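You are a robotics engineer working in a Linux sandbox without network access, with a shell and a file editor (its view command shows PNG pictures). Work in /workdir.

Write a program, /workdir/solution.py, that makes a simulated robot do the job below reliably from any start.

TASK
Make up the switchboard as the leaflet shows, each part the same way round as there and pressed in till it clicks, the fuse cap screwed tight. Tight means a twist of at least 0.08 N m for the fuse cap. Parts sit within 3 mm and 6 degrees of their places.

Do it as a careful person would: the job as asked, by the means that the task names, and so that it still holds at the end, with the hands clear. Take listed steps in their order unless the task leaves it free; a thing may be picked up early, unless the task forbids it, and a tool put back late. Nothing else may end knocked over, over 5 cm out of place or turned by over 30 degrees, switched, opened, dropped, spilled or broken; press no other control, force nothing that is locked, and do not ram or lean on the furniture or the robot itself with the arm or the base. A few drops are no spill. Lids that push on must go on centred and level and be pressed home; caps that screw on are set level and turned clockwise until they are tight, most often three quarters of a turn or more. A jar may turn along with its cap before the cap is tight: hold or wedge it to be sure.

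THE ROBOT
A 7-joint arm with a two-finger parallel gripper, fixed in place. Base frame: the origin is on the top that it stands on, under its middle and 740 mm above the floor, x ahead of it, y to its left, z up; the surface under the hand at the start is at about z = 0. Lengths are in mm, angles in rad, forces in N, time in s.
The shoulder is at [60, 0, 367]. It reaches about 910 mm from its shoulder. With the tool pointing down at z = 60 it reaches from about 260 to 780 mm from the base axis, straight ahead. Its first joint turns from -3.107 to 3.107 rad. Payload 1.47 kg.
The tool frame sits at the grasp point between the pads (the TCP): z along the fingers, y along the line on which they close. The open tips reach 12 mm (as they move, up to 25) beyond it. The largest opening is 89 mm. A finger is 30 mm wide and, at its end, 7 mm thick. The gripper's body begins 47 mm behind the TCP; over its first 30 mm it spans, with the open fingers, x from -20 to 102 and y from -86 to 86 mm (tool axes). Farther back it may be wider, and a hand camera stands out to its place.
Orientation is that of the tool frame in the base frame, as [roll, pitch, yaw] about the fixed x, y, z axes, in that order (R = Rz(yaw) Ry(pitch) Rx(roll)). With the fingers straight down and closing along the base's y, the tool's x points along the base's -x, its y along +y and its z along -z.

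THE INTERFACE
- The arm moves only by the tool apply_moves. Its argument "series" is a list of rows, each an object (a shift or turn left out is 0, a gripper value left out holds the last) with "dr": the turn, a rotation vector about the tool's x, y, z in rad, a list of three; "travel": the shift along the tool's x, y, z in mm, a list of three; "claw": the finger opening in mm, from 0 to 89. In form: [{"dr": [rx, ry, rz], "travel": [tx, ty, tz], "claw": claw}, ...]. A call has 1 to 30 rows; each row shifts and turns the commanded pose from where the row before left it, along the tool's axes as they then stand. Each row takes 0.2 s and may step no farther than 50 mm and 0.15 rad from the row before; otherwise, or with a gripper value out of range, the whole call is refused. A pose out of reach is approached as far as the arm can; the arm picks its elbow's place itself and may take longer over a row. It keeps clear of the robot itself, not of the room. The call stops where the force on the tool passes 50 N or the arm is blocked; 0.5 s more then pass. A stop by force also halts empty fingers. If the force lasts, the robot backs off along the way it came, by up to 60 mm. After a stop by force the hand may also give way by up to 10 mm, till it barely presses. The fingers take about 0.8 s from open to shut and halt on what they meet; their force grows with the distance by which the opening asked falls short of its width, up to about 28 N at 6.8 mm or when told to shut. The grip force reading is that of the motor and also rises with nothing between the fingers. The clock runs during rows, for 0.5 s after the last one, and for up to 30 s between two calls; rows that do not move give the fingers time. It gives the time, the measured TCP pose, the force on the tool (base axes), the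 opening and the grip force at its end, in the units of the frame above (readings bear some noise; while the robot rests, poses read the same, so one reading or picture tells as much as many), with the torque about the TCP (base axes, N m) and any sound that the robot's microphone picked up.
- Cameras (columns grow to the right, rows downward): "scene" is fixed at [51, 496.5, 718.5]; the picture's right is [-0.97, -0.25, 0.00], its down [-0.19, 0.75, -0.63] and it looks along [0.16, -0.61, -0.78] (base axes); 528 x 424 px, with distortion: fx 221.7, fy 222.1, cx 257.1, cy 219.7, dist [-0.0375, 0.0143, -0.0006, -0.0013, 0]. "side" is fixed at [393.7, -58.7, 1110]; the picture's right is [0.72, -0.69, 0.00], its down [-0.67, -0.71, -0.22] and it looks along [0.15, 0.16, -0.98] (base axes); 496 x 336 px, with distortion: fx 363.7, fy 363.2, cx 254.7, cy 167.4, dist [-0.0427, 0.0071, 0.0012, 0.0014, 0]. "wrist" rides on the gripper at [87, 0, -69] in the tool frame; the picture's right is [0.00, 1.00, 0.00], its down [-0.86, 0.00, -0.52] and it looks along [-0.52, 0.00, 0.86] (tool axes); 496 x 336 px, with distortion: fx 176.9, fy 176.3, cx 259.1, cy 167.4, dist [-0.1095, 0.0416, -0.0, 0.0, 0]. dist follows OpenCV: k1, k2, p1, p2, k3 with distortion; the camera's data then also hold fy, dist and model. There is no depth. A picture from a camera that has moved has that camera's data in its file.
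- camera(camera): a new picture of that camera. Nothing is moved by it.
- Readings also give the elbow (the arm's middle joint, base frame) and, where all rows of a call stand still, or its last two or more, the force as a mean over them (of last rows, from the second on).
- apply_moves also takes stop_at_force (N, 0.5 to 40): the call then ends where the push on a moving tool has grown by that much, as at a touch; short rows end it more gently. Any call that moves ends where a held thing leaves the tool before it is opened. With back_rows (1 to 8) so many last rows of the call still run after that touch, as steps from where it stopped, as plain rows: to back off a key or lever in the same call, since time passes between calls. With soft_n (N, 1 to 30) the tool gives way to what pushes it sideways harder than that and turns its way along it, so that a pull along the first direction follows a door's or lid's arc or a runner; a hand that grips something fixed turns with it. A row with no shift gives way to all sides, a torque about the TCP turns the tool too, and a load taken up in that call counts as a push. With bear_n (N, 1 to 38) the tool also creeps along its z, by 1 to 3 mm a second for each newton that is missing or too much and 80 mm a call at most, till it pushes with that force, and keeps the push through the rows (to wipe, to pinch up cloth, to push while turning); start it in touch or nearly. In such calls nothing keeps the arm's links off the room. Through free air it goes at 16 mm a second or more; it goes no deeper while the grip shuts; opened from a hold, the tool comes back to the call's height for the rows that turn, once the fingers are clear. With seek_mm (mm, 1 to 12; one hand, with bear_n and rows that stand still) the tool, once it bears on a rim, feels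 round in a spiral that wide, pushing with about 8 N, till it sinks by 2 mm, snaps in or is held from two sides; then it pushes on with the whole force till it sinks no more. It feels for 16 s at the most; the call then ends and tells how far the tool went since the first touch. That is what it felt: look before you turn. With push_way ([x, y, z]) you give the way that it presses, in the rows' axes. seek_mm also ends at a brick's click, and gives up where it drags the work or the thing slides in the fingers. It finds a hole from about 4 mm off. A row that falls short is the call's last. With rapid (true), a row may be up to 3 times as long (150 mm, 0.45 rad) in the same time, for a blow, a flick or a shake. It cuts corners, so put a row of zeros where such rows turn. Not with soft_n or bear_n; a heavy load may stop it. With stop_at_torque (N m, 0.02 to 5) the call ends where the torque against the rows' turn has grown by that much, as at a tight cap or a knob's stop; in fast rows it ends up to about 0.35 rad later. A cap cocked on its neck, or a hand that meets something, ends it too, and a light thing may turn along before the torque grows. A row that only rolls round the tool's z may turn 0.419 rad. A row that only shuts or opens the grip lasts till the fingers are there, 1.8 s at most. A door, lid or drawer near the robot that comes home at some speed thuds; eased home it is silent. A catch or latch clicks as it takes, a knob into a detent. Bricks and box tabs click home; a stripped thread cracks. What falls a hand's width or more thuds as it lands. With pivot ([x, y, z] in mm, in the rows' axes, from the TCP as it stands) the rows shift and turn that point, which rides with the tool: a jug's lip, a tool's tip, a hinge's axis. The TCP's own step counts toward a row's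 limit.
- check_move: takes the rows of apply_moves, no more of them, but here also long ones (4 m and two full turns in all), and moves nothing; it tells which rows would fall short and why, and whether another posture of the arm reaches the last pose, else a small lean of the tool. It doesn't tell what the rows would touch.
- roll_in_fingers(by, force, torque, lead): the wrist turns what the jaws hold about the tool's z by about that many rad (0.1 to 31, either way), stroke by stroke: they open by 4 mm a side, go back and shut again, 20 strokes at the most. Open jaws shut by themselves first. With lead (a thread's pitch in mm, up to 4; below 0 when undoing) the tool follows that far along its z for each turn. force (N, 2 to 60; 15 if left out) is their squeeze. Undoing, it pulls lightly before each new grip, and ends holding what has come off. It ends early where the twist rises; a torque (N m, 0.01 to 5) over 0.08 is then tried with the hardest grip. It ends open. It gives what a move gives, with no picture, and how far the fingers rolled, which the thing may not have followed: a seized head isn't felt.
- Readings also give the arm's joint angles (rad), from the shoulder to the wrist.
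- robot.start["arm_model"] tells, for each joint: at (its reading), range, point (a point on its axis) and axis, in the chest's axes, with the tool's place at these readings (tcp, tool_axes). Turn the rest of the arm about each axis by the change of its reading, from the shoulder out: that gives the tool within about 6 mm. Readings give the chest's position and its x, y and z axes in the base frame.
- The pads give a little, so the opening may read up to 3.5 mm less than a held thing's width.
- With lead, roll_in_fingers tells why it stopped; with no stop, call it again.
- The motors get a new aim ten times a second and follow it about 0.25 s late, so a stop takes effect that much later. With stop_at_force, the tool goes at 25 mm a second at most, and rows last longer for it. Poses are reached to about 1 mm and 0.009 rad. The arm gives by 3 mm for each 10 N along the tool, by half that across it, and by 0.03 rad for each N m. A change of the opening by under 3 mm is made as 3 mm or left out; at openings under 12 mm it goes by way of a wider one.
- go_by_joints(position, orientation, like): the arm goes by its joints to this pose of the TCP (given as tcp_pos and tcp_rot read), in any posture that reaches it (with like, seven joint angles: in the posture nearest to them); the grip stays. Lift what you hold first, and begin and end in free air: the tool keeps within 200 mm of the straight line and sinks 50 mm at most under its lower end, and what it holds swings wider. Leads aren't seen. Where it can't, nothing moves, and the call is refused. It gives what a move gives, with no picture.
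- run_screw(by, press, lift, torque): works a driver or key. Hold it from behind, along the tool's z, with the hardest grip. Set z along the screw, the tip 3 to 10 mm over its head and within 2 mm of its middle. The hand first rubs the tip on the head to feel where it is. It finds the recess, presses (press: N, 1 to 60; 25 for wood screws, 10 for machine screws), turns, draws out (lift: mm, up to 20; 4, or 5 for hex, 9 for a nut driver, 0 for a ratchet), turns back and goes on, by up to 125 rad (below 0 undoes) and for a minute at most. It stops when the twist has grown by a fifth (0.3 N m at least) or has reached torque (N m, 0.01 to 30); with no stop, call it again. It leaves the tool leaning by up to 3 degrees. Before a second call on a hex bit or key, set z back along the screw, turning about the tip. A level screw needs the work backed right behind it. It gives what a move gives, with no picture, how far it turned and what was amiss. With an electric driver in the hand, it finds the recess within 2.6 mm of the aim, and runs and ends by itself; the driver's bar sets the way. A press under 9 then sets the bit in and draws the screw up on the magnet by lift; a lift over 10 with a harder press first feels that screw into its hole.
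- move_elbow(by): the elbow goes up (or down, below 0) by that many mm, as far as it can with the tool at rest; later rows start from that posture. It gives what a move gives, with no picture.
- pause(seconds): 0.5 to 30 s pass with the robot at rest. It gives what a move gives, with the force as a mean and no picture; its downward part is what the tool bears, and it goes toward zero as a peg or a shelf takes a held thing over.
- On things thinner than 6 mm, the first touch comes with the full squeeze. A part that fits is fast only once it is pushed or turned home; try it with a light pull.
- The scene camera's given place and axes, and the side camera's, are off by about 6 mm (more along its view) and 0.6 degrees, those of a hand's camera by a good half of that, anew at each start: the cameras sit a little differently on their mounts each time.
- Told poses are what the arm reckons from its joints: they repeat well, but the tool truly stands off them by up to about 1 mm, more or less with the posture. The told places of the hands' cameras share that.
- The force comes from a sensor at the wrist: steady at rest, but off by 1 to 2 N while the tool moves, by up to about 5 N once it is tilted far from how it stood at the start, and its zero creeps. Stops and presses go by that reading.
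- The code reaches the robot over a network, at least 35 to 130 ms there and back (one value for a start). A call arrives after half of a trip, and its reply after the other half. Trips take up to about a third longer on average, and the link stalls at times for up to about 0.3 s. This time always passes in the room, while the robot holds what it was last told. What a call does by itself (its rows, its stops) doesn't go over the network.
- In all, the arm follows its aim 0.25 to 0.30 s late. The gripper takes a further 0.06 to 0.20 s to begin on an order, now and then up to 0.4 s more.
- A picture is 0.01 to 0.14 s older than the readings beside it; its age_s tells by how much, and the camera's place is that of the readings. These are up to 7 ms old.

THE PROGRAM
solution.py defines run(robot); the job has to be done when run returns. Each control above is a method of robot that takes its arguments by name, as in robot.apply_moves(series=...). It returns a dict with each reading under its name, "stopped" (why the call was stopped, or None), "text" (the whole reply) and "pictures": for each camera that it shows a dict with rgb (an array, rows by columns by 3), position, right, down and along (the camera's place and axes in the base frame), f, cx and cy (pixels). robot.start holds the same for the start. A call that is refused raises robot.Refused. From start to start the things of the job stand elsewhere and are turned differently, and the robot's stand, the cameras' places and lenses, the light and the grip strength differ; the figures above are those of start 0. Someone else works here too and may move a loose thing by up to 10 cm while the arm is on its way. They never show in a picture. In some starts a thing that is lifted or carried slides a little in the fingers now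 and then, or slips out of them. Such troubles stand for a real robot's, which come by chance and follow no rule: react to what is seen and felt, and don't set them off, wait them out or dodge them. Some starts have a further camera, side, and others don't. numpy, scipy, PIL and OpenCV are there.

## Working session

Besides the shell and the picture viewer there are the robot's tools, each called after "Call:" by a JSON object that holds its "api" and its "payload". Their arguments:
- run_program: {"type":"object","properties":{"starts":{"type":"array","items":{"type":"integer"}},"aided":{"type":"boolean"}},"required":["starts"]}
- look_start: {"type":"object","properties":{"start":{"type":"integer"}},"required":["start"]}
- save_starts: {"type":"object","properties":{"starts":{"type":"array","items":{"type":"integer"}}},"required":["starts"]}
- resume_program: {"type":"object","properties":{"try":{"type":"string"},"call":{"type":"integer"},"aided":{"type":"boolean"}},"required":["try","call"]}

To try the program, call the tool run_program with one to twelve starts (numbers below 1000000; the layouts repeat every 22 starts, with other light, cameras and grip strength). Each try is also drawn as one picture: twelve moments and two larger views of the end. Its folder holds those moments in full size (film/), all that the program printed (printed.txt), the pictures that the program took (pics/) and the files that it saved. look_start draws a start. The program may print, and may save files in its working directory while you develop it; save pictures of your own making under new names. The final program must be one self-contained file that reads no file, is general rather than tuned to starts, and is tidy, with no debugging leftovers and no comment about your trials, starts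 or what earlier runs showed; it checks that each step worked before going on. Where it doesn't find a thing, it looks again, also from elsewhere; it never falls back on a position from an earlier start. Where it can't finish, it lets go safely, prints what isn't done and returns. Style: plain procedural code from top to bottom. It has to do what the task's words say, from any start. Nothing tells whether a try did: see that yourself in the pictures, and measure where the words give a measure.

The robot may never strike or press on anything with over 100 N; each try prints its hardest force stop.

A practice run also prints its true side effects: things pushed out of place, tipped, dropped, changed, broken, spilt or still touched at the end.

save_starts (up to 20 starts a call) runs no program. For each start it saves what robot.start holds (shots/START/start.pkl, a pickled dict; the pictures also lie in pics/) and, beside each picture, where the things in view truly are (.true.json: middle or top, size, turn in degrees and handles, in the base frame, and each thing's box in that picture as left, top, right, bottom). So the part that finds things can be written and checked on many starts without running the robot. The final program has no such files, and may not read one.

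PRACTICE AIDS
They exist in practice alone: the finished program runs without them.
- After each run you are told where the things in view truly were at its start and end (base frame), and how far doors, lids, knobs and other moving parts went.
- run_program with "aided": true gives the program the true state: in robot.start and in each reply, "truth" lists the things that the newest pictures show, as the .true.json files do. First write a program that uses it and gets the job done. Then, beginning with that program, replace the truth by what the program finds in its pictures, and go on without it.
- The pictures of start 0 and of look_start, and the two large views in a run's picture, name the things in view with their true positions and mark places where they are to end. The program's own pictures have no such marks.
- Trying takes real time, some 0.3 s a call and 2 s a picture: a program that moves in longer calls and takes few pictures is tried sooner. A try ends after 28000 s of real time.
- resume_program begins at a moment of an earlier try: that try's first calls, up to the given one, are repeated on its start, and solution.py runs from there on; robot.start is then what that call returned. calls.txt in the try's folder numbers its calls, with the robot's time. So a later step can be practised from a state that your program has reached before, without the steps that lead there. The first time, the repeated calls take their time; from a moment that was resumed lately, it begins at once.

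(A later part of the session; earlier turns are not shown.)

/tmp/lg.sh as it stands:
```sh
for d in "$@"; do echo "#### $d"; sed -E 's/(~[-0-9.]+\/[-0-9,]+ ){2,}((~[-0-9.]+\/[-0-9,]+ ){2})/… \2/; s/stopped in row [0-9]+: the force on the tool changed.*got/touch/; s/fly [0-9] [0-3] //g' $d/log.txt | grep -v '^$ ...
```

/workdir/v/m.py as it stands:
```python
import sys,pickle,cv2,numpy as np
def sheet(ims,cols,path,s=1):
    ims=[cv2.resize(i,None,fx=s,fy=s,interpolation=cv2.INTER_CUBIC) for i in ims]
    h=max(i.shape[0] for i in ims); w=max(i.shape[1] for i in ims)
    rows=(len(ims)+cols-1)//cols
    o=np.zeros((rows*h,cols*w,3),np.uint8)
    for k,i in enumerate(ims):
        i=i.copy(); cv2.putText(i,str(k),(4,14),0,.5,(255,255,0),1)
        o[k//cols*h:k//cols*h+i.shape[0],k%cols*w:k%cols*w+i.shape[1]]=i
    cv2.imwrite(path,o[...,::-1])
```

Call:
{"api": "run_program", "payload": {"starts": [22,23,25,27,28,30,31,33,34,35,40,43], "aided": true}}

```text
start 22: the program ran to its end; ended at 928 s after 702 calls; force stops 0; side effects: none; picture: runs/019_start22/film.png
truly, at the start (base frame, mm): cartridge fuse middle [490.0, 364.0, 28.0], turned 0.0 degrees; neutral bar middle [583.0, 331.0, 21.0], turned 57.0 degrees; earth bar middle [399.0, 385.0, 21.0], turned -2.0 degrees; grey grid middle [235.0, 341.0, 26.0], turned 0.0 degrees; indicator lamp middle [219.0, 219.0, 29.0], turned 0.0 degrees; fuse holder middle [655.0, 219.0, 30.0], turned 0.0 degrees; light switch middle [431.0, 337.0, 30.0], turned -54.0 degrees; light switch middle [166.0, 219.0, 30.0], turned 0.0 degrees; light switch middle [708.0, 219.0, 30.0], turned 0.0 degrees; bell push middle [761.0, 219.0, 30.0], turned 0.0 degrees; fan regulator middle [243.0,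 141.0, 32.0], turned 0.0 degrees; socket module middle [320.0, 141.0, 28.0], turned 0.0 degrees; socket module middle [733.0, 49.0, 16.0], turned -84.0 degrees; charger module middle [451.0, 43.0, 16.0], turned -43.0 degrees; power switch middle [272.0, 219.0, 30.0], turned 0.0 degrees; power switch middle [856.0, 223.0, 30.0], turned -109.0 degrees
truly, at the end (base frame, mm): neutral bar middle [440.0, 213.0, 25.0], turned 0.0 degrees; earth bar middle [540.0, 213.0, 25.0], turned 0.0 degrees; grey grid middle [490.0, 213.0, 59.0], turned 0.0 degrees; indicator lamp middle [408.0, 247.0, 60.0], turned 0.0 degrees; fuse holder middle [432.0, 247.0, 61.0], turned 0.0 degrees; light switch middle [479.0, 248.0, 62.0], turned 0.0 degrees; light switch middle [502.0, 248.0, 61.0], turned 0.0 degrees; light switch middle [455.0, 248.0, 61.0], turned 0.0 degrees; bell push middle [526.0, 248.0, 62.0], turned -1.0 degrees; fan regulator middle [561.0, 247.0, 63.0], turned 0.0 degrees; socket module middle [420.0, 179.0, 59.0], turned 0.0 degrees; socket module middle [491.0, 179.0, 59.0], turned 0.0 degrees; charger module middle [561.0, 179.0, 59.0], turned 0.0 degrees; power switch middle [455.0, 180.0, 62.0], turned 0.0 degrees; power switch middle [526.0, 180.0, 62.0], turned 0.0 degrees; gold face plate middle [490.0, 213.0, 69.0], turned 0.0 degrees
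fitted 19

start 23: the program ran to its end; ended at 952 s after 694 calls; force stops 0; side effects: none; picture: runs/019_start23/film.png
truly, at the start (base frame, mm): neutral bar middle [561.0, 60.0, 21.0], turned 94.0 degrees; earth bar middle [665.0, -70.0, 21.0], turned -78.0 degrees; grey grid middle [407.0, 146.0, 26.0], turned -45.0 degrees; indicator lamp middle [310.0, 71.0, 29.0], turned -45.0 degrees; fuse holder middle [618.0, -238.0, 30.0], turned -45.0 degrees; light switch middle [385.0, -4.0, 30.0], turned -45.0 degrees; light switch middle [256.0, 213.0, 18.0], turned -53.0 degrees; light switch middle [655.0, -275.0, 30.0], turned -45.0 degrees; bell push middle [693.0, -313.0, 30.0], turned -45.0 degrees; fan regulator middle [272.0, -1.0, 32.0], turned -45.0 degrees; socket module middle [326.0, -56.0, 28.0], turned -45.0 degrees; socket module middle [640.0, -402.0, 28.0], turned 141.0 degrees; charger module middle [517.0, -329.0, 24.0], turned -83.0 degrees; power switch middle [347.0, 33.0, 30.0], turned -45.0 degrees; power switch middle [749.0, -383.0, 30.0], turned 177.0 degrees; gold face plate middle [768.0, -215.0, 28.0], turned -45.0 degrees
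truly, at the end (base frame, mm): neutral bar middle [463.0, -89.0, 25.0], turned -45.0 degrees; earth bar middle [534.0, -160.0, 25.0], turned -45.0 degrees; grey grid middle [498.0, -124.0, 59.0], turned -45.0 degrees; indicator lamp middle [464.0, -42.0, 60.0], turned -45.0 degrees; fuse holder middle [481.0, -59.0, 61.0], turned -45.0 degrees; light switch middle [514.0, -92.0, 61.0], turned -45.0 degrees; light switch middle [531.0, -109.0, 61.0], turned -45.0 degrees; light switch middle [498.0, -75.0, 61.0], turned -45.0 degrees; bell push middle [548.0, -125.0, 61.0], turned -45.0 degrees; fan regulator middle [572.0, -150.0, 63.0], turned -45.0 degrees; socket module middle [424.0, -99.0, 59.0], turned -45.0 degrees; socket module middle [474.0, -148.0, 59.0], turned -45.0 degrees; charger module middle [524.0, -198.0, 59.0], turned -45.0 degrees; power switch middle [450.0, -123.0, 61.0], turned -45.0 degrees; power switch middle [500.0, -173.0, 61.0], turned -45.0 degrees; gold face plate middle [498.0, -124.0, 69.0], turned -45.0 degrees
fitted 19

start 25: the program ran to its end; ended at 1021 s after 759 calls; force stops 0; side effects: none; picture: runs/019_start25/film.png
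truly, at the start (base frame, mm): neutral bar middle [393.0, -289.0, 21.0], turned 83.0 degrees; earth bar middle [412.0, -431.0, 21.0], turned -91.0 degrees; grey grid middle [391.0, -85.0, 26.0], turned -90.0 degrees; indicator lamp middle [282.0, -51.0, 29.0], turned 28.0 degrees; fuse holder middle [269.0, -505.0, 30.0], turned -90.0 degrees; light switch middle [269.0, -175.0, 30.0], turned -90.0 degrees; light switch middle [278.0, 12.0, 30.0], turned 26.0 degrees; light switch middle [269.0, -558.0, 30.0], turned -90.0 degrees; bell push middle [261.0, -648.0, 30.0], turned -31.0 degrees; fan regulator middle [191.0, -93.0, 32.0], turned -90.0 degrees; socket module middle [191.0, -170.0, 28.0], turned -90.0 degrees; socket module middle [101.0, -626.0, 16.0], turned -143.0 degrees; charger module middle [150.0, -386.0, 28.0], turned -99.0 degrees; power switch middle [269.0, -122.0, 30.0], turned -90.0 degrees; power switch middle [257.0, -738.0, 18.0], turned 90.0 degrees; gold face plate middle [391.0, -595.0, 28.0], turned -90.0 degrees
truly, at the end (base frame, mm): neutral bar middle [265.0, -290.0, 25.0], turned 90.0 degrees; earth bar middle [265.0, -390.0, 25.0], turned -91.0 degrees; grey grid middle [265.0, -340.0, 59.0], turned -90.0 degrees; indicator lamp middle [299.0, -258.0, 60.0], turned -90.0 degrees; fuse holder middle [299.0, -281.0, 61.0], turned -90.0 degrees; light switch middle [299.0, -328.0, 62.0], turned -90.0 degrees; light switch middle [299.0, -352.0, 62.0], turned -90.0 degrees; light switch middle [299.0, -305.0, 62.0], turned -91.0 degrees; bell push middle [299.0, -375.0, 62.0], turned -90.0 degrees; fan regulator middle [299.0, -410.0, 63.0], turned -90.0 degrees; socket module middle [231.0, -340.0, 59.0], turned -90.0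 degrees; socket module middle [231.0, -269.0, 59.0], turned -90.0 degrees; charger module middle [231.0, -410.0, 59.0], turned -90.0 degrees; power switch middle [231.0, -305.0, 61.0], turned -91.0 degrees; power switch middle [231.0, -375.0, 62.0], turned -90.0 degrees; gold face plate middle [265.0, -340.0, 69.0], turned -90.0 degrees
fitted 19

start 27: the program ran to its end; ended at 935 s after 731 calls; force stops 0; side effects: none; picture: runs/019_start27/film.png
truly, at the start (base frame, mm): neutral bar middle [689.0, -63.0, 21.0], turned -63.0 degrees; earth bar middle [639.0, -82.0, 21.0], turned -45.0 degrees; grey grid middle [407.0, 146.0, 26.0], turned -45.0 degrees; indicator lamp middle [310.0, 71.0, 29.0], turned -45.0 degrees; fuse holder middle [525.0, 23.0, 30.0], turned 130.0 degrees; light switch middle [385.0, -4.0, 30.0], turned -45.0 degrees; light switch middle [228.0, 184.0, 25.0], turned -138.0 degrees; light switch middle [635.0, -272.0, 30.0], turned -6.0 degrees; bell push middle [693.0, -313.0, 30.0], turned -45.0 degrees; fan regulator middle [363.0, -186.0, 26.0], turned -144.0 degrees; socket module middle [326.0, -56.0, 28.0], turned -45.0 degrees; socket module middle [604.0, -354.0, 28.0], turned -126.0 degrees; charger module middle [441.0, -280.0, 16.0], turned 113.0 degrees; power switch middle [347.0, 33.0, 30.0], turned -45.0 degrees; power switch middle [769.0, -376.0, 30.0], turned -154.0 degrees; gold face plate middle [768.0, -215.0, 28.0], turned -45.0 degrees
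truly, at the end (base frame, mm): cartridge fuse middle [604.0, -19.0, 28.0], turned -45.0 degrees; neutral bar middle [464.0, -89.0, 25.0], turned -45.0 degrees; earth bar middle [534.0, -160.0, 25.0], turned -45.0 degrees; grey grid middle [499.0, -125.0, 59.0], turned -45.0 degrees; indicator lamp middle [465.0, -42.0, 60.0], turned -45.0 degrees; fuse holder middle [481.0, -59.0, 61.0], turned 135.0 degrees; light switch middle [515.0, -92.0, 61.0], turned -45.0 degrees; light switch middle [532.0, -109.0, 61.0], turned -45.0 degrees; light switch middle [498.0, -76.0, 62.0], turned -45.0 degrees; bell push middle [548.0, -125.0, 61.0], turned -45.0 degrees; fan regulator middle [573.0, -151.0, 63.0], turned -45.0 degrees; socket module middle [425.0, -99.0, 59.0], turned -45.0 degrees; socket module middle [475.0, -149.0, 59.0], turned -45.0 degrees; charger module middle [525.0, -199.0, 59.0], turned 135.0 degrees; power switch middle [450.0, -124.0, 61.0], turned -45.0 degrees; power switch middle [500.0, -173.0, 61.0], turned -45.0 degrees
Stopped: the face plate did not go home. Not fitted: face plate, fuse, knob, fuse cap.
fitted 15

start 28: the program ran to its end; ended at 999 s after 719 calls; force stops 0; side effects: none; picture: runs/019_start28/film.png
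truly, at the start (base frame, mm): neutral bar middle [547.0, -13.0, 21.0], turned 170.0 degrees; earth bar middle [646.0, -93.0, 21.0], turned 147.0 degrees; grey grid middle [407.0, 146.0, 26.0], turned -45.0 degrees; indicator lamp middle [310.0, 71.0, 29.0], turned -45.0 degrees; fuse holder middle [674.0, -30.0, 30.0], turned 35.0 degrees; light switch middle [385.0, -4.0, 30.0], turned -45.0 degrees; light switch middle [272.0, 108.0, 30.0], turned -45.0 degrees; light switch middle [655.0, -275.0, 30.0], turned -45.0 degrees; bell push middle [693.0, -313.0, 30.0], turned -45.0 degrees; fan regulator middle [382.0, -236.0, 20.0], turned 156.0 degrees; socket module middle [311.0, -25.0, 28.0], turned 129.0 degrees; socket module middle [547.0, -414.0, 16.0], turned 111.0 degrees; charger module middle [505.0, -331.0, 22.0], turned 6.0 degrees; power switch middle [347.0, 33.0, 30.0], turned -45.0 degrees; power switch middle [730.0, -350.0, 30.0], turned -45.0 degrees; gold face plate middle [768.0, -215.0, 28.0], turned -45.0 degrees
truly, at the end (base frame, mm): neutral bar middle [463.0, -89.0, 25.0], turned 135.0 degrees; earth bar middle [533.0, -160.0, 25.0], turned 134.0 degrees; grey grid middle [498.0, -124.0, 59.0], turned -45.0 degrees; indicator lamp middle [465.0, -42.0, 60.0], turned -45.0 degrees; fuse holder middle [481.0, -59.0, 61.0], turned 135.0 degrees; light switch middle [514.0, -92.0, 62.0], turned -46.0 degrees; light switch middle [531.0, -109.0, 62.0], turned -45.0 degrees; light switch middle [498.0, -75.0, 61.0], turned -45.0 degrees; bell push middle [547.0, -125.0, 62.0], turned -45.0 degrees; fan regulator middle [572.0, -151.0, 63.0], turned -45.0 degrees; socket module middle [474.0, -148.0, 59.0], turned -46.0 degrees; socket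 module middle [424.0, -98.0, 59.0], turned -45.0 degrees; charger module middle [524.0, -198.0, 59.0], turned -45.0 degrees; power switch middle [450.0, -123.0, 61.0], turned -45.0 degrees; power switch middle [499.0, -173.0, 62.0], turned -45.0 degrees; gold face plate middle [498.0, -124.0, 69.0], turned -45.0 degrees
fitted 19

start 30: the program ran to its end; ended at 1058 s after 751 calls; force stops 0; side effects: none; picture: runs/019_start30/film.png
truly, at the start (base frame, mm): neutral bar middle [437.0, 387.0, 21.0], turned 52.0 degrees; earth bar middle [567.0, 322.0, 21.0], turned 2.0 degrees; grey grid middle [235.0, 341.0, 26.0], turned 0.0 degrees; indicator lamp middle [219.0, 219.0, 29.0], turned 0.0 degrees; fuse holder middle [655.0, 219.0, 30.0], turned 0.0 degrees; light switch middle [335.0, 234.0, 30.0], turned 87.0 degrees; light switch middle [166.0, 219.0, 30.0], turned 0.0 degrees; light switch middle [531.0, 367.0, 30.0], turned -128.0 degrees; bell push middle [728.0, 215.0, 30.0], turned 120.0 degrees; fan regulator middle [243.0, 141.0, 32.0], turned 0.0 degrees; socket module middle [332.0, 149.0, 28.0], turned 78.0 degrees; socket module middle [797.0, 74.0, 21.0], turned 165.0 degrees; charger module middle [624.0, 76.0, 16.0], turned 88.0 degrees; power switch middle [272.0, 219.0, 30.0], turned 0.0 degrees; power switch middle [862.0, 240.0, 30.0], turned 92.0 degrees; gold face plate middle [745.0, 341.0, 28.0], turned 0.0 degrees
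truly, at the end (base frame, mm): neutral bar middle [441.0, 214.0, 25.0], turned 0.0 degrees; earth bar middle [541.0, 214.0, 25.0], turned 0.0 degrees; grey grid middle [491.0, 214.0, 59.0], turned 0.0 degrees; indicator lamp middle [409.0, 248.0, 60.0], turned 0.0 degrees; fuse holder middle [432.0, 248.0, 61.0], turned 0.0 degrees; light switch middle [503.0, 248.0, 61.0], turned 0.0 degrees; light switch middle [479.0, 248.0, 62.0], turned 0.0 degrees; light switch middle [456.0, 248.0, 61.0], turned 0.0 degrees; bell push middle [526.0, 248.0, 61.0], turned 0.0 degrees; fan regulator middle [561.0, 248.0, 63.0], turned 0.0 degrees; socket module middle [420.0, 180.0, 59.0], turned 0.0 degrees; socket module middle [491.0, 180.0, 59.0], turned 0.0 degrees; charger module middle [561.0, 180.0, 59.0], turned 0.0 degrees; power switch middle [526.0, 180.0, 61.0], turned -1.0 degrees; power switch middle [456.0, 180.0, 61.0], turned 0.0 degrees; gold face plate middle [491.0, 214.0, 69.0], turned 0.0 degrees
fitted 19

start 31: the program ran to its end; ended at 1152 s after 823 calls; force stops 0; side effects: none; picture: runs/019_start31/film.png
truly, at the start (base frame, mm): neutral bar middle [448.0, 90.0, 21.0], turned -22.0 degrees; earth bar middle [614.0, -22.0, 21.0], turned -130.0 degrees; grey grid middle [337.0, 216.0, 26.0], turned -45.0 degrees; indicator lamp middle [239.0, 141.0, 29.0], turned -45.0 degrees; fuse holder middle [547.0, -167.0, 30.0], turned -45.0 degrees; light switch middle [305.0, 56.0, 30.0], turned 170.0 degrees; light switch middle [202.0, 179.0, 30.0], turned -45.0 degrees; light switch middle [585.0, -204.0, 30.0], turned -45.0 degrees; bell push middle [622.0, -242.0, 30.0], turned -45.0 degrees; fan regulator middle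 [201.0, 69.0, 32.0], turned -45.0 degrees; socket module middle [255.0, 15.0, 28.0], turned -45.0 degrees; socket module middle [552.0, -370.0, 22.0], turned 56.0 degrees; charger module middle [361.0, -231.0, 16.0], turned -177.0 degrees; power switch middle [276.0, 104.0, 30.0], turned -45.0 degrees; power switch middle [714.0, -343.0, 24.0], turned -102.0 degrees; gold face plate middle [697.0, -144.0, 28.0], turned -45.0 degrees
truly, at the end (base frame, mm): neutral bar middle [392.0, -19.0, 25.0], turned -45.0 degrees; earth bar middle [463.0, -90.0, 25.0], turned -45.0 degrees; grey grid middle [427.0, -54.0, 59.0], turned -45.0 degrees; indicator lamp middle [394.0, 28.0, 60.0], turned -45.0 degrees; fuse holder middle [410.0, 11.0, 61.0], turned -45.0 degrees; light switch middle [444.0, -22.0, 62.0], turned -45.0 degrees; light switch middle [460.0, -38.0, 61.0], turned -45.0 degrees; light switch middle [427.0, -5.0, 61.0], turned -45.0 degrees; bell push middle [477.0, -55.0, 62.0], turned -45.0 degrees; fan regulator middle [501.0, -80.0, 63.0], turned -45.0 degrees; socket module middle [354.0, -28.0, 59.0], turned -45.0 degrees; socket module middle [403.0, -78.0, 59.0], turned -45.0 degrees; charger module middle [453.0, -128.0, 59.0], turned 135.0 degrees; power switch middle [379.0, -53.0, 61.0], turned -45.0 degrees; power switch middle [428.0, -103.0, 62.0], turned -45.0 degrees; gold face plate middle [427.0, -54.0, 69.0], turned -45.0 degrees
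fitted 19

start 33: the program ran to its end; ended at 1310 s after 911 calls; force stops 0; side effects: none; picture: runs/019_start33/film.png
truly, at the start (base frame, mm): neutral bar middle [387.0, -401.0, 21.0], turned -28.0 degrees; earth bar middle [443.0, -407.0, 21.0], turned 73.0 degrees; grey grid middle [391.0, -85.0, 26.0], turned -90.0 degrees; indicator lamp middle [273.0, 93.0, 22.0], turned 170.0 degrees; fuse holder middle [269.0, -505.0, 30.0], turned -90.0 degrees; light switch middle [269.0, -175.0, 30.0], turned -90.0 degrees; light switch middle [269.0, -16.0, 30.0], turned -90.0 degrees; light switch middle [269.0, -558.0, 30.0], turned -90.0 degrees; bell push middle [272.0, -647.0, 30.0], turned -26.0 degrees; fan regulator middle [199.0, -176.0, 32.0], turned 53.0 degrees; socket module middle [101.0, -390.0, 16.0], turned 134.0 degrees; socket module middle [120.0, -547.0, 16.0], turned 73.0 degrees; charger module middle [116.0, -297.0, 16.0], turned -4.0 degrees; power switch middle [269.0, -122.0, 30.0], turned -90.0 degrees; power switch middle [219.0, -773.0, 11.0], turned 32.0 degrees; gold face plate middle [391.0, -595.0, 28.0], turned -90.0 degrees
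truly, at the end (base frame, mm): neutral bar middle [264.0, -290.0, 25.0], turned -90.0 degrees; earth bar middle [264.0, -390.0, 25.0], turned 90.0 degrees; grey grid middle [264.0, -340.0, 59.0], turned -90.0 degrees; indicator lamp middle [298.0, -258.0, 60.0], turned 90.0 degrees; fuse holder middle [298.0, -282.0, 62.0], turned -90.0 degrees; light switch middle [298.0, -329.0, 62.0], turned -90.0 degrees; light switch middle [298.0, -352.0, 62.0], turned -90.0 degrees; light switch middle [298.0, -305.0, 61.0], turned -90.0 degrees; bell push middle [298.0, -376.0, 61.0], turned -91.0 degrees; fan regulator middle [298.0, -411.0, 63.0], turned -90.0 degrees; socket module middle [230.0, -340.0, 59.0], turned -90.0 degrees; socket module middle [230.0, -270.0, 59.0], turned -90.0 degrees; charger module middle [230.0, -411.0, 59.0], turned -90.0 degrees; power switch middle [230.0, -305.0, 62.0], turned -90.0 degrees; power switch middle [230.0, -376.0, 61.0], turned -90.0 degrees; gold face plate middle [264.0, -340.0, 69.0], turned -90.0 degrees
fitted 19

start 34: the program ran to its end; ended at 26 s after 16 calls; force stops 0; side effects: none; picture: runs/019_start34/film.png
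truly, at the start (base frame, mm): cartridge fuse middle [360.0, -414.0, 28.0], turned 180.0 degrees; neutral bar middle [403.0, -418.0, 21.0], turned 107.0 degrees; earth bar middle [150.0, -260.0, 21.0], turned 67.0 degrees; grey grid middle [615.0, -391.0, 26.0], turned 180.0 degrees; indicator lamp middle [631.0, -269.0, 29.0], turned 180.0 degrees; fuse holder middle [195.0, -269.0, 30.0], turned 180.0 degrees; light switch middle [525.0, -269.0, 30.0], turned 180.0 degrees; light switch middle [684.0, -269.0, 30.0], turned 180.0 degrees; light switch middle [283.0, -434.0, 30.0], turned 107.0 degrees; bell push middle [-18.0, -250.0, 30.0], turned 159.0 degrees; fan regulator middle [607.0, -191.0, 32.0], turned 180.0 degrees; socket module middle [396.0, -120.0, 16.0], turned -120.0 degrees; socket module middle [60.0, -196.0, 28.0], turned -67.0 degrees; charger module middle [296.0, -105.0, 16.0], turned -162.0 degrees; power switch middle [578.0, -269.0, 30.0], turned 180.0 degrees; power switch middle [71.0, -258.0, 30.0], turned -109.0 degrees
truly, at the end (base frame, mm): neutral bar middle [403.0, -418.0, 21.0], turned 107.0 degrees; earth bar middle [150.0, -260.0, 21.0], turned 67.0 degrees; grey grid middle [615.0, -391.0, 26.0], turned 180.0 degrees; indicator lamp middle [631.0, -269.0, 29.0], turned 180.0 degrees; fuse holder middle [195.0, -269.0, 30.0], turned 180.0 degrees; light switch middle [525.0, -269.0, 30.0], turned 180.0 degrees; light switch middle [684.0, -269.0, 30.0], turned 180.0 degrees; light switch middle [283.0, -434.0, 30.0], turned 107.0 degrees; bell push middle [-18.0, -250.0, 30.0], turned 159.0 degrees; fan regulator middle [607.0, -191.0, 32.0], turned 180.0 degrees; socket module middle [396.0, -120.0, 16.0], turned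 -120.0 degrees; socket module middle [60.0, -196.0, 28.0], turned -67.0 degrees; charger module middle [296.0, -105.0, 16.0], turned -162.0 degrees; power switch middle [578.0, -269.0, 30.0], turned 180.0 degrees; power switch middle [71.0, -258.0, 30.0], turned -109.0 degrees; gold face plate middle [105.0, -391.0, 28.0], turned 180.0 degrees
Stopped: the kit was not found. Not fitted: neutral bar, earth bar, grid, lamp, fuse holder, light switch, light switch, light switch, bell push, fan regulator, socket, socket, charger, power switch, power switch, face plate, fuse, knob, fuse cap.
fitted 0

start 35: the program ran to its end; ended at 1164 s after 781 calls; force stops 0; side effects: none; picture: runs/019_start35/film.png
truly, at the start (base frame, mm): neutral bar middle [566.0, 60.0, 21.0], turned -39.0 degrees; earth bar middle [605.0, -56.0, 21.0], turned 138.0 degrees; grey grid middle [407.0, 146.0, 26.0], turned -45.0 degrees; indicator lamp middle [310.0, 71.0, 29.0], turned -45.0 degrees; fuse holder middle [674.0, -57.0, 30.0], turned 130.0 degrees; light switch middle [385.0, -4.0, 30.0], turned -45.0 degrees; light switch middle [211.0, 207.0, 11.0], turned -27.0 degrees; light switch middle [655.0, -275.0, 30.0], turned -45.0 degrees; bell push middle [693.0, -313.0, 30.0], turned -45.0 degrees; fan regulator middle [406.0, -194.0, 32.0], turned -47.0 degrees; socket module middle [326.0, -56.0, 28.0], turned -45.0 degrees; socket module middle [563.0, -348.0, 28.0], turned -138.0 degrees; charger module middle [476.0, -312.0, 16.0], turned -142.0 degrees; power switch middle [347.0, 33.0, 30.0], turned -45.0 degrees; power switch middle [730.0, -350.0, 30.0], turned -45.0 degrees; gold face plate middle [768.0, -215.0, 28.0], turned -45.0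 degrees
truly, at the end (base frame, mm): earth bar middle [533.0, -161.0, 25.0], turned 135.0 degrees; grey grid middle [498.0, -125.0, 59.0], turned -45.0 degrees; indicator lamp middle [465.0, -43.0, 61.0], turned -45.0 degrees; fuse holder middle [481.0, -59.0, 61.0], turned 135.0 degrees; light switch middle [514.0, -92.0, 61.0], turned -45.0 degrees; light switch middle [531.0, -109.0, 61.0], turned -45.0 degrees; light switch middle [498.0, -76.0, 62.0], turned -45.0 degrees; bell push middle [547.0, -126.0, 61.0], turned -45.0 degrees; fan regulator middle [572.0, -151.0, 63.0], turned -45.0 degrees; socket module middle [424.0, -99.0, 59.0], turned -46.0 degrees; socket module middle [474.0, -149.0, 59.0], turned -45.0 degrees; charger module middle [524.0, -199.0, 59.0], turned 135.0 degrees; power switch middle [499.0, -174.0, 61.0], turned -45.0 degrees; power switch middle [449.0, -124.0, 61.0], turned -45.0 degrees; gold face plate middle [498.0, -125.0, 69.0], turned -45.0 degrees; fuse cap middle [481.0, -60.0, 85.0], turned 138.0 degrees
fitted 19

start 40: the program ran to its end; ended at 1197 s after 844 calls; force stops 0; side effects: none; picture: runs/019_start40/film.png
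truly, at the start (base frame, mm): neutral bar middle [554.0, -41.0, 21.0], turned -51.0 degrees; earth bar middle [598.0, 40.0, 21.0], turned -41.0 degrees; grey grid middle [372.0, 181.0, 26.0], turned -45.0 degrees; indicator lamp middle [274.0, 106.0, 29.0], turned -45.0 degrees; fuse holder middle [558.0, -206.0, 30.0], turned -145.0 degrees; light switch middle [519.0, 89.0, 30.0], turned 33.0 degrees; light switch middle [237.0, 144.0, 30.0], turned -45.0 degrees; light switch middle [620.0, -240.0, 30.0], turned -45.0 degrees; bell push middle [658.0, -277.0, 30.0], turned -45.0 degrees; fan regulator middle [236.0, 34.0, 32.0], turned -45.0 degrees; socket module middle [291.0, -21.0, 28.0], turned -45.0 degrees; socket module middle [524.0, -390.0, 16.0], turned 152.0 degrees; charger module middle [499.0, -310.0, 24.0], turned -90.0 degrees; power switch middle [312.0, 69.0, 30.0], turned -45.0 degrees; power switch middle [716.0, -342.0, 30.0], turned 137.0 degrees; gold face plate middle [733.0, -180.0, 28.0], turned -45.0 degrees
truly, at the end (base frame, mm): neutral bar middle [427.0, -54.0, 25.0], turned -45.0 degrees; earth bar middle [498.0, -124.0, 25.0], turned -45.0 degrees; grey grid middle [462.0, -89.0, 59.0], turned -45.0 degrees; indicator lamp middle [428.0, -7.0, 60.0], turned -44.0 degrees; fuse holder middle [445.0, -24.0, 62.0], turned 135.0 degrees; light switch middle [478.0, -57.0, 62.0], turned -44.0 degrees; light switch middle [495.0, -73.0, 62.0], turned -45.0 degrees; light switch middle [462.0, -40.0, 62.0], turned -45.0 degrees; bell push middle [512.0, -90.0, 62.0], turned -45.0 degrees; fan regulator middle [536.0, -115.0, 63.0], turned -45.0 degrees; socket module middle [438.0, -113.0, 59.0], turned -45.0 degrees; socket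 module middle [388.0, -63.0, 59.0], turned -45.0 degrees; charger module middle [488.0, -163.0, 59.0], turned 135.0 degrees; power switch middle [414.0, -88.0, 62.0], turned -45.0 degrees; power switch middle [464.0, -138.0, 61.0], turned -45.0 degrees; gold face plate middle [462.0, -89.0, 69.0], turned -45.0 degrees
fitted 19

start 43: the program ran to its end; ended at 918 s after 698 calls; force stops 0; side effects: none; picture: runs/019_start43/film.png
truly, at the start (base frame, mm): cartridge fuse middle [490.0, 414.0, 28.0], turned 0.0 degrees; neutral bar middle [434.0, 395.0, 21.0], turned -4.0 degrees; earth bar middle [545.0, 428.0, 21.0], turned -101.0 degrees; grey grid middle [235.0, 391.0, 26.0], turned 0.0 degrees; indicator lamp middle [219.0, 269.0, 29.0], turned 0.0 degrees; fuse holder middle [646.0, 257.0, 30.0], turned -25.0 degrees; light switch middle [325.0, 269.0, 30.0], turned 0.0 degrees; light switch middle [166.0, 269.0, 30.0], turned 0.0 degrees; light switch middle [708.0, 269.0, 30.0], turned 0.0 degrees; bell push middle [761.0, 269.0, 30.0], turned 0.0 degrees; fan regulator middle [243.0, 191.0, 32.0], turned 0.0 degrees; socket module middle [320.0, 191.0, 28.0], turned 0.0 degrees; socket module middle [700.0, 121.0, 16.0], turned 94.0 degrees; charger module middle [628.0, 109.0, 16.0], turned -30.0 degrees; power switch middle [272.0, 269.0, 30.0], turned 0.0 degrees; power switch middle [814.0, 269.0, 30.0], turned 0.0 degrees
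truly, at the end (base frame, mm): neutral bar middle [440.0, 264.0, 25.0], turned 0.0 degrees; earth bar middle [540.0, 264.0, 25.0], turned 0.0 degrees; grey grid middle [490.0, 264.0, 59.0], turned 0.0 degrees; indicator lamp middle [408.0, 298.0, 60.0], turned 0.0 degrees; fuse holder middle [432.0, 298.0, 61.0], turned 0.0 degrees; light switch middle [479.0, 298.0, 61.0], turned 0.0 degrees; light switch middle [502.0, 298.0, 62.0], turned 0.0 degrees; light switch middle [455.0, 298.0, 62.0], turned 0.0 degrees; bell push middle [526.0, 298.0, 61.0], turned 0.0 degrees; fan regulator middle [561.0, 297.0, 63.0], turned 0.0 degrees; socket module middle [420.0, 230.0, 59.0], turned 0.0 degrees; socket module middle [490.0, 230.0, 59.0], turned 0.0 degrees; charger module middle [561.0, 229.0, 59.0], turned 0.0 degrees; power switch middle [455.0, 230.0, 62.0], turned 0.0 degrees; power switch middle [525.0, 230.0, 62.0], turned 0.0 degrees; gold face plate middle [490.0, 264.0, 69.0], turned 0.0 degrees
fitted 19
```

```bash
cd /workdir; cat runs/019_start34/log.txt; W=400 bash /tmp/lg.sh runs/019_start27 | sed -n '/== 15/,$p'
```

```text
#0 kit match 27.083954
#1 kit match 15.065798
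#2 kit match -0.12858772
#3 kit match 26.312578
#4 kit match 0.9842653

END t=26 real 33
== 15 face plate t=715.2 real 1233
take face plate fit cost 2.3 lean 0 open 38
#75 face plate play 0 share 0.79
grasp True [-0.2  0.5 -0.3] 21.2 of 21.5
#76 grip 0.71 0.71  [-0.  -0.2 -0.6] [0. 0. 0.] floor 7.5 probe 11.6 True seek 8.7 [-7.1  0.2] thumb … ~8.4/-8,2,24 ~8.4/-8,2,27 no click
thumb lift 5.4
thumb … ~8.2/-8,2,32 ~8.1/-10,3,37 no click
thumb lift 5.1
take face plate fit cost 2.7 lean 0 open 38
#77 face plate play 0 share 0.81
grasp True [-0.6 -0.1  0.7] 21.6 of 21.5
#78 grip 0.78 0.78 SLID [-0.2  0.2  0.9] [-0.  1.  0.] floor 7.5 probe 9.6 False thumb … ~8.5/-8,2,25 ~8.5/-7,1,26 no click
thumb lift 5.5
thumb … ~8.3/-6,2,32 ~8.2/-8,2,37 no click
thumb lift 5.2
take face plate fit cost 2.8 lean 0 open 38
#79 face plate play 0 share 0.61
grasp True [-0.6  0.1 -0.6] 0.0 of 21.5
take face plate fit cost 2.4 lean 0 open 38
#80 face plate play 0 share 0.62
grasp True [-0.3 -0.  -0. ] 0.0 of 21.5
take face plate fit cost 2.8 lean 0 open 31
#81 face plate play 0 share 0.54
face plate play 25 share 0.68
NO PLAN face plate
#82 #83 NO PLAN face plate
#84 #85 NO PLAN face plate
#86 #87 NO PLAN face plate
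#88 #89 NO PLAN face plate
#90 #91 NO PLAN face plate
#92 #93 NO PLAN face plate
#94 #95 NO PLAN face plate
#96 #97 NO PLAN face plate
#98 #99 
END t=935 real 1641
```

View /workdir/runs/019_start27/film.png

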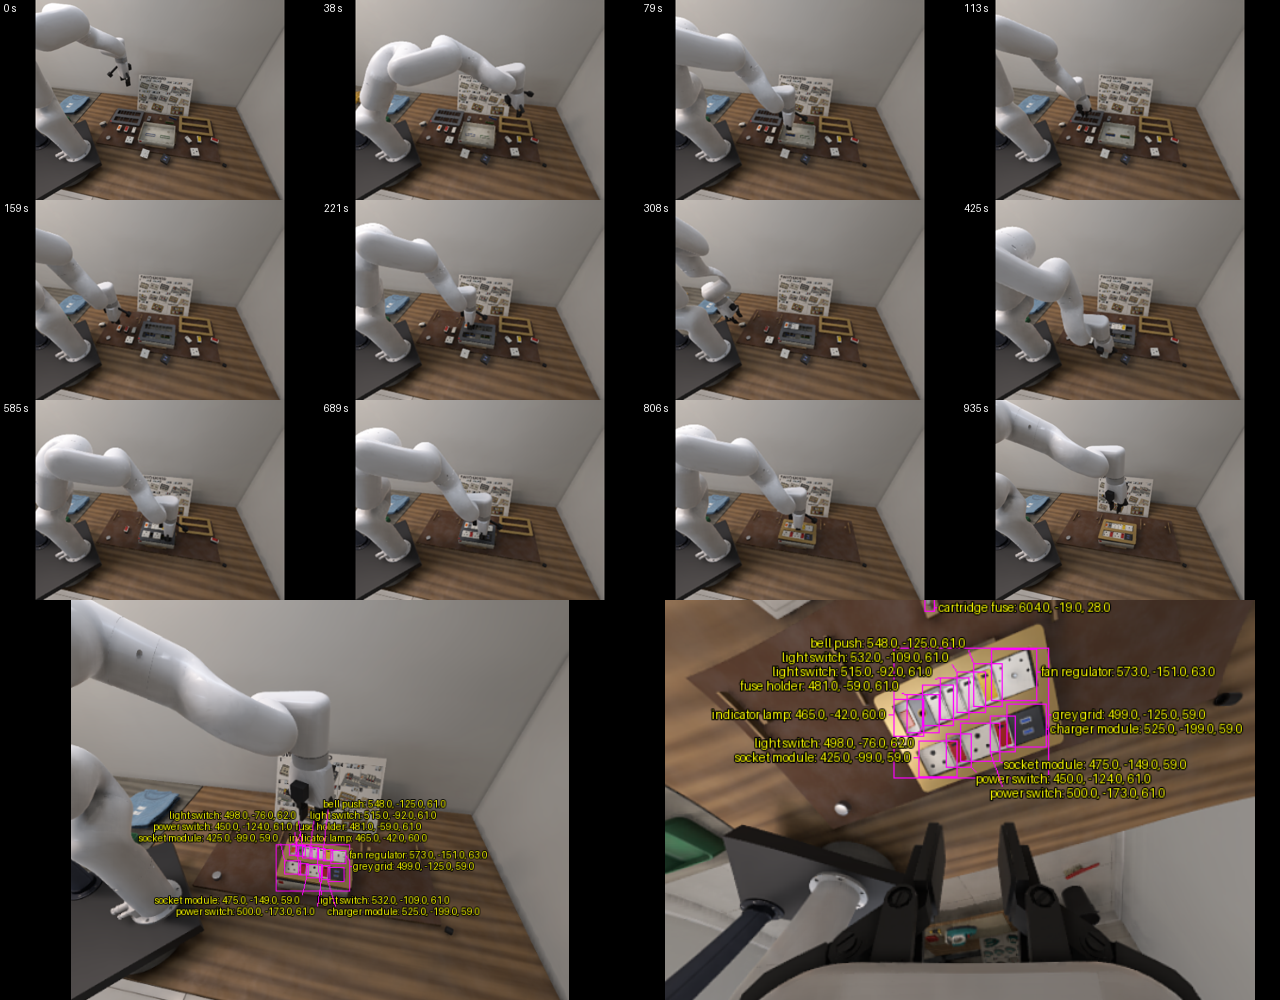

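```bash
cd /workdir; for d in runs/019_*; do W=300 bash /tmp/lg.sh $d | sed -n '1p;/== 15/,/== 16/p' | head -12 | grep -v '== 16'; done; cat dev/lib.py
```

```text
#### runs/019_start22
== 15 face plate t=669.6 real 1121
take face plate fit cost 2.3 lean 0 open 38
#72 face plate play 0 share 0.90
grasp True [ 0.2 -0.2  0.1] 21.7 of 21.5
#73 grip 0.71 0.71  [-0.3  1.  -0.1] [-0.  0.  0.] floor 7.0 probe 8.4 True thumb … ~3.6/-5,-3,19 ~2.5/-6,-3,21 click
thumb lift -0.5
#74 board 0.74 [0.6 0.4] 0.04 #75      true grey grid e[-0.4 -0.1] yaw 0 tilt 0 foot 52
#### runs/019_start23
== 15 face plate t=713.9 real 1233
take face plate fit cost 2.3 lean 0 open 38
#73 face plate play 0 share 0.91
grasp True [-0.1 -0.7 -0.3] 21.1 of 21.5
#74 grip 0.74 0.74  [-0.   0.7 -0.3] [-0.  0.  0.] floor 7.5 probe 9.8 True seek 7.6 [-0.8 -0.2] thumb … ~3.7/-6,1,20 ~2.9/-6,2,23 click
thumb lift -0.1
#75 board 0.68 [0.4 0.4] 0.45 #76      true grey grid e[-0.2  0.3] yaw 0 tilt 0 foot 52
#### runs/019_start25
== 15 face plate t=748.7 real 1281
take face plate fit cost 2.3 lean 0 open 38
#82 face plate play 0 share 0.73
grasp True [ 0.4  0.6 -0.2] 21.6 of 21.5
#83 grip 0.93 0.93  [0.  0.3 0.9] [-0.  0.  0.] floor 7.5 probe 11.2 True seek 8.8 [-1.2  0.8] thumb … ~2.9/-4,4,21 ~1.9/-2,5,21 click
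thumb lift -1.1
#84 board 0.59 [0.1 0.5] 0.18 #85      true grey grid e[-1.  -0.5] yaw 0 tilt 0 foot 52
#### runs/019_start27
== 15 face plate t=715.2 real 1233
take face plate fit cost 2.3 lean 0 open 38
#75 face plate play 0 share 0.79
grasp True [-0.2  0.5 -0.3] 21.2 of 21.5
#76 grip 0.71 0.71  [-0.  -0.2 -0.6] [0. 0. 0.] floor 7.5 probe 11.6 True seek 8.7 [-7.1  0.2] thumb … ~8.4/-8,2,24 ~8.4/-8,2,27 no click
thumb lift 5.4
thumb … ~8.2/-8,2,32 ~8.1/-10,3,37 no click
thumb lift 5.1
take face plate fit cost 2.7 lean 0 open 38
#77 face plate play 0 share 0.81
grasp True [-0.6 -0.1  0.7] 21.6 of 21.5
#### runs/019_start28
== 15 face plate t=731.8 real 1266
take face plate fit cost 2.3 lean 0 open 38
#74 face plate play 0 share 0.99
grasp True [ 0.4  0.  -0.8] 21.1 of 21.5
#75 grip 0.91 0.91  [0.  0.2 0.6] [0. 0. 0.] floor 8.0 probe 12.5 True seek 8.2 [-0.7 -1.2] thumb … ~3.5/-6,2,20 ~2.6/-7,2,23 click
thumb lift -0.4
#76 board 0.71 [0.8 0.2] -0.00 #77      true grey grid e[0.3 0.2] yaw -0 tilt 0 foot 52
#### runs/019_start30
== 15 face plate t=816.6 real 1409
take face plate fit cost 2.3 lean 0 open 38
#87 face plate play 0 share 0.97
grasp True [ 0.5  0.2 -0.8] 21.6 of 21.5
#88 grip 0.77 0.77  [-0.9  0.6  0.3] [0. 0. 0.] floor 8.0 probe 8.4 False thumb … ~3.8/-5,-3,19 ~2.8/-7,-4,22 click
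thumb lift -0.2
#89 board 0.67 [ 2.5 -0.2] -0.04 #90      true grey grid e[ 1.4 -0.3] yaw 0 tilt 0 foot 52
#### runs/019_start31
== 15 face plate t=856.3 real 1511
take face plate fit cost 2.3 lean 0 open 38
#95 face plate play 0 share 0.84
grasp True [-0.6 -0.1 -0.7] 21.6 of 21.5
#96 grip 0.98 0.98  [-2.   0.7  0.8] [ 0. -0.  0.] floor 12.0 probe 12.7 False thumb … ~3.2/-5,0,21 ~2.5/-5,1,21 click
thumb lift -0.5
#97 board 0.60 [2.  0.9] -0.04 #98      true grey grid e[0.4 0.2] yaw 0 tilt 0 foot 52
#### runs/019_start33
== 15 face plate t=912.5 real 1485
take face plate fit cost 2.3 lean 0 open 38
#100 face plate play 0 share 0.96
grasp True [-0.2  0.9  0.5] 21.6 of 21.5
#101 grip 0.84 0.84  [-0.2  1.1 -0.3] [-0.  0. -0.] floor 6.5 probe 11.1 True seek 6.7 [-2.1  1.7] thumb … ~3.3/-2,5,20 ~2.6/-4,4,20 click
thumb lift -0.4
#102 board 0.67 [1.9 0.2] 0.26 #103      true grey grid e[ 1.5 -0.3] yaw 0 tilt 0 foot 52
#### runs/019_start34
#### runs/019_start35
== 15 face plate t=841.7 real 1486
take face plate fit cost 2.3 lean 0 open 38
#81 face plate play 0 share 0.98
grasp True [-0.5 -0.8 -0.3] 21.6 of 21.5
#82 grip 0.74 0.74  [-0.   1.6 -0.5] [ 0.  0. -0.] floor 7.5 probe 12.0 True seek 9.0 [-4.4  0.1] thumb … ~8.2/-6,2,25 ~8.2/-9,3,30 no click
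thumb lift 5.2
thumb … ~3.6/-5,2,19 ~2.7/-7,3,22 click
thumb lift -0.3
#83 board 0.76 [1.2 0.1] -0.05 #84      true grey grid e[-0.1 -0.6] yaw -0 tilt 0 foot 52
#### runs/019_start40
== 15 face plate t=956.9 real 1647
take face plate fit cost 2.3 lean 0 open 38
#103 face plate play 0 share 0.96
grasp True [-0.  -0.1  0.5] 21.2 of 21.5
#104 grip 0.77 0.77  [0.  0.3 0.1] [-0.  0. -0.] floor 7.0 probe 7.9 True thumb … ~3.2/-5,1,19 ~2.3/-6,1,20 click
thumb lift -0.7
#105 board 0.74 [0.3 1. ] -0.33 #106      true grey grid e[-0.9 -0.5] yaw -0 tilt 0 foot 52
#### runs/019_start43
== 15 face plate t=663.7 real 1155
take face plate fit cost 3.0 lean 6 open 38
#68 face plate play 0 share 0.94
grasp True [-0.5 -0.9 -0.2] 21.1 of 21.5
#69 grip 0.73 0.73 SLID [-1.4  2.3  3.6] [-0. -2.  0.] floor 10.0 probe 9.2 False thumb … ~3.6/-5,-3,18 ~2.7/-6,-4,20 click
thumb lift -0.3
#70 board 0.71 [0.7 0.1] -0.13 #71      true grey grid e[ 0.1 -0.6] yaw -0 tilt 0 foot 52
import glob,pickle,sys,time,os
sys.path[:0]=['/workdir/v','/workdir']
sys.path.append('/workdir/dev'); from build import source; open('/tmp/src.py','w').write(source(False)); exec(compile(source(False),'/tmp/src.py','exec')); DEV['file']=sys.stdout
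from m import sheet
def load(i):
    f=sorted(glob.glob(f'/workdir/runs/01[56]_start{i}/pics.pkl'))[0]; D=pickle.load(open(f,'rb'))
    CAMERA.clear(); CAMERA.update(error=np.zeros(6))
    D['views']=[view_from(p['pic'],(np.array(p['tcp_pos']),Rotation.from_euler('xyz',p['tcp_rot']).as_matrix()),p['opening']) for p in D['pics']]
    T={}
    for L in [D['start']['truth']]+[p['truth'] for p in D['pics']]:
        for t in L:
            if not any(k[0]==t['name'] and np.linalg.norm(np.array(k[1])-t['centre'])<8 for k in T): T[t['name'],tuple(t['centre'])]=t
    D['truth']=list(T.values()); return D
STARTS=[0,1,3,5,6,8,9,10,11,12,13,18,20,21]
def draw(view,name,pose,im,s=1,col=(0,255,255),o=(0,0)):
    eye=eye_of(view)
    for pc in SHAPES[name]:
        u=((project(eye,carry(pose,corners_of(pc)))-o+.5)*s-.5); n=len(u)//2
        for q in (u[:n],u[n:]): cv2.polylines(im,[np.round(q*16).astype(np.int32)],True,col,1,cv2.LINE_AA,4)
def u8(v): return v['rgb'].clip(0,255).astype(np.uint8)
NAMES={'indicator lamp':'lamp','socket module':'socket','charger module':'charger','grey grid':'grid','gold face plate':'face plate','cartridge fuse':'fuse'}
def true_things(D):
    out=[]
    for t in D['truth']:
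        out.append((NAMES.get(t['name'],t['name']),placed(*t['centre'][:2],t['foot_top_z'][0],np.radians(t['yaw'])),t))
    return out

def pics(run):
    out=[]
    with open(f'/workdir/runs/{run}/pics.pkl','rb') as f:
        try:
            while True: out.append(pickle.load(f))
        except EOFError: pass
    CAMERA.clear(); CAMERA.update(out[-1]['CAMERA']); learn_colours(CAMERA['gain'])
    return out
def restore(P,k):
    import copy
    s=copy.deepcopy(P[k]); WORLD.clear(); WORLD.update(s['WORLD']); ARM.update(s['ARM']); NOW.update(s['NOW']); CAMERA['error']=s['CAMERA']['error']; DEV['truth']=s['truth']
    return view_from(dict(s['pic'],rgb=cv2.imdecode(s['pic']['rgb'],1)),NOW['tool'],NOW['opening'])
def crop(v,name,pose,r=45,s=4,over=True,g=1):
    c=project(eye_of(v),carry(pose,centre_of(name))); o=np.int32(np.clip(c-r,0,np.array(SIZE)-2*r))
    im=(255*(u8(v)[o[1]:o[1]+2*r,o[0]:o[0]+2*r]/255)**g).astype(np.uint8); im=cv2.resize(im,None,fx=s,fy=s,interpolation=cv2.INTER_CUBIC)
    if over: draw(v,name,pose,im,s,o=o)
    return im
def near(name): return min(named(name),key=lambda t:np.linalg.norm(t['pose'][0]-NOW['tool'][0]))
```

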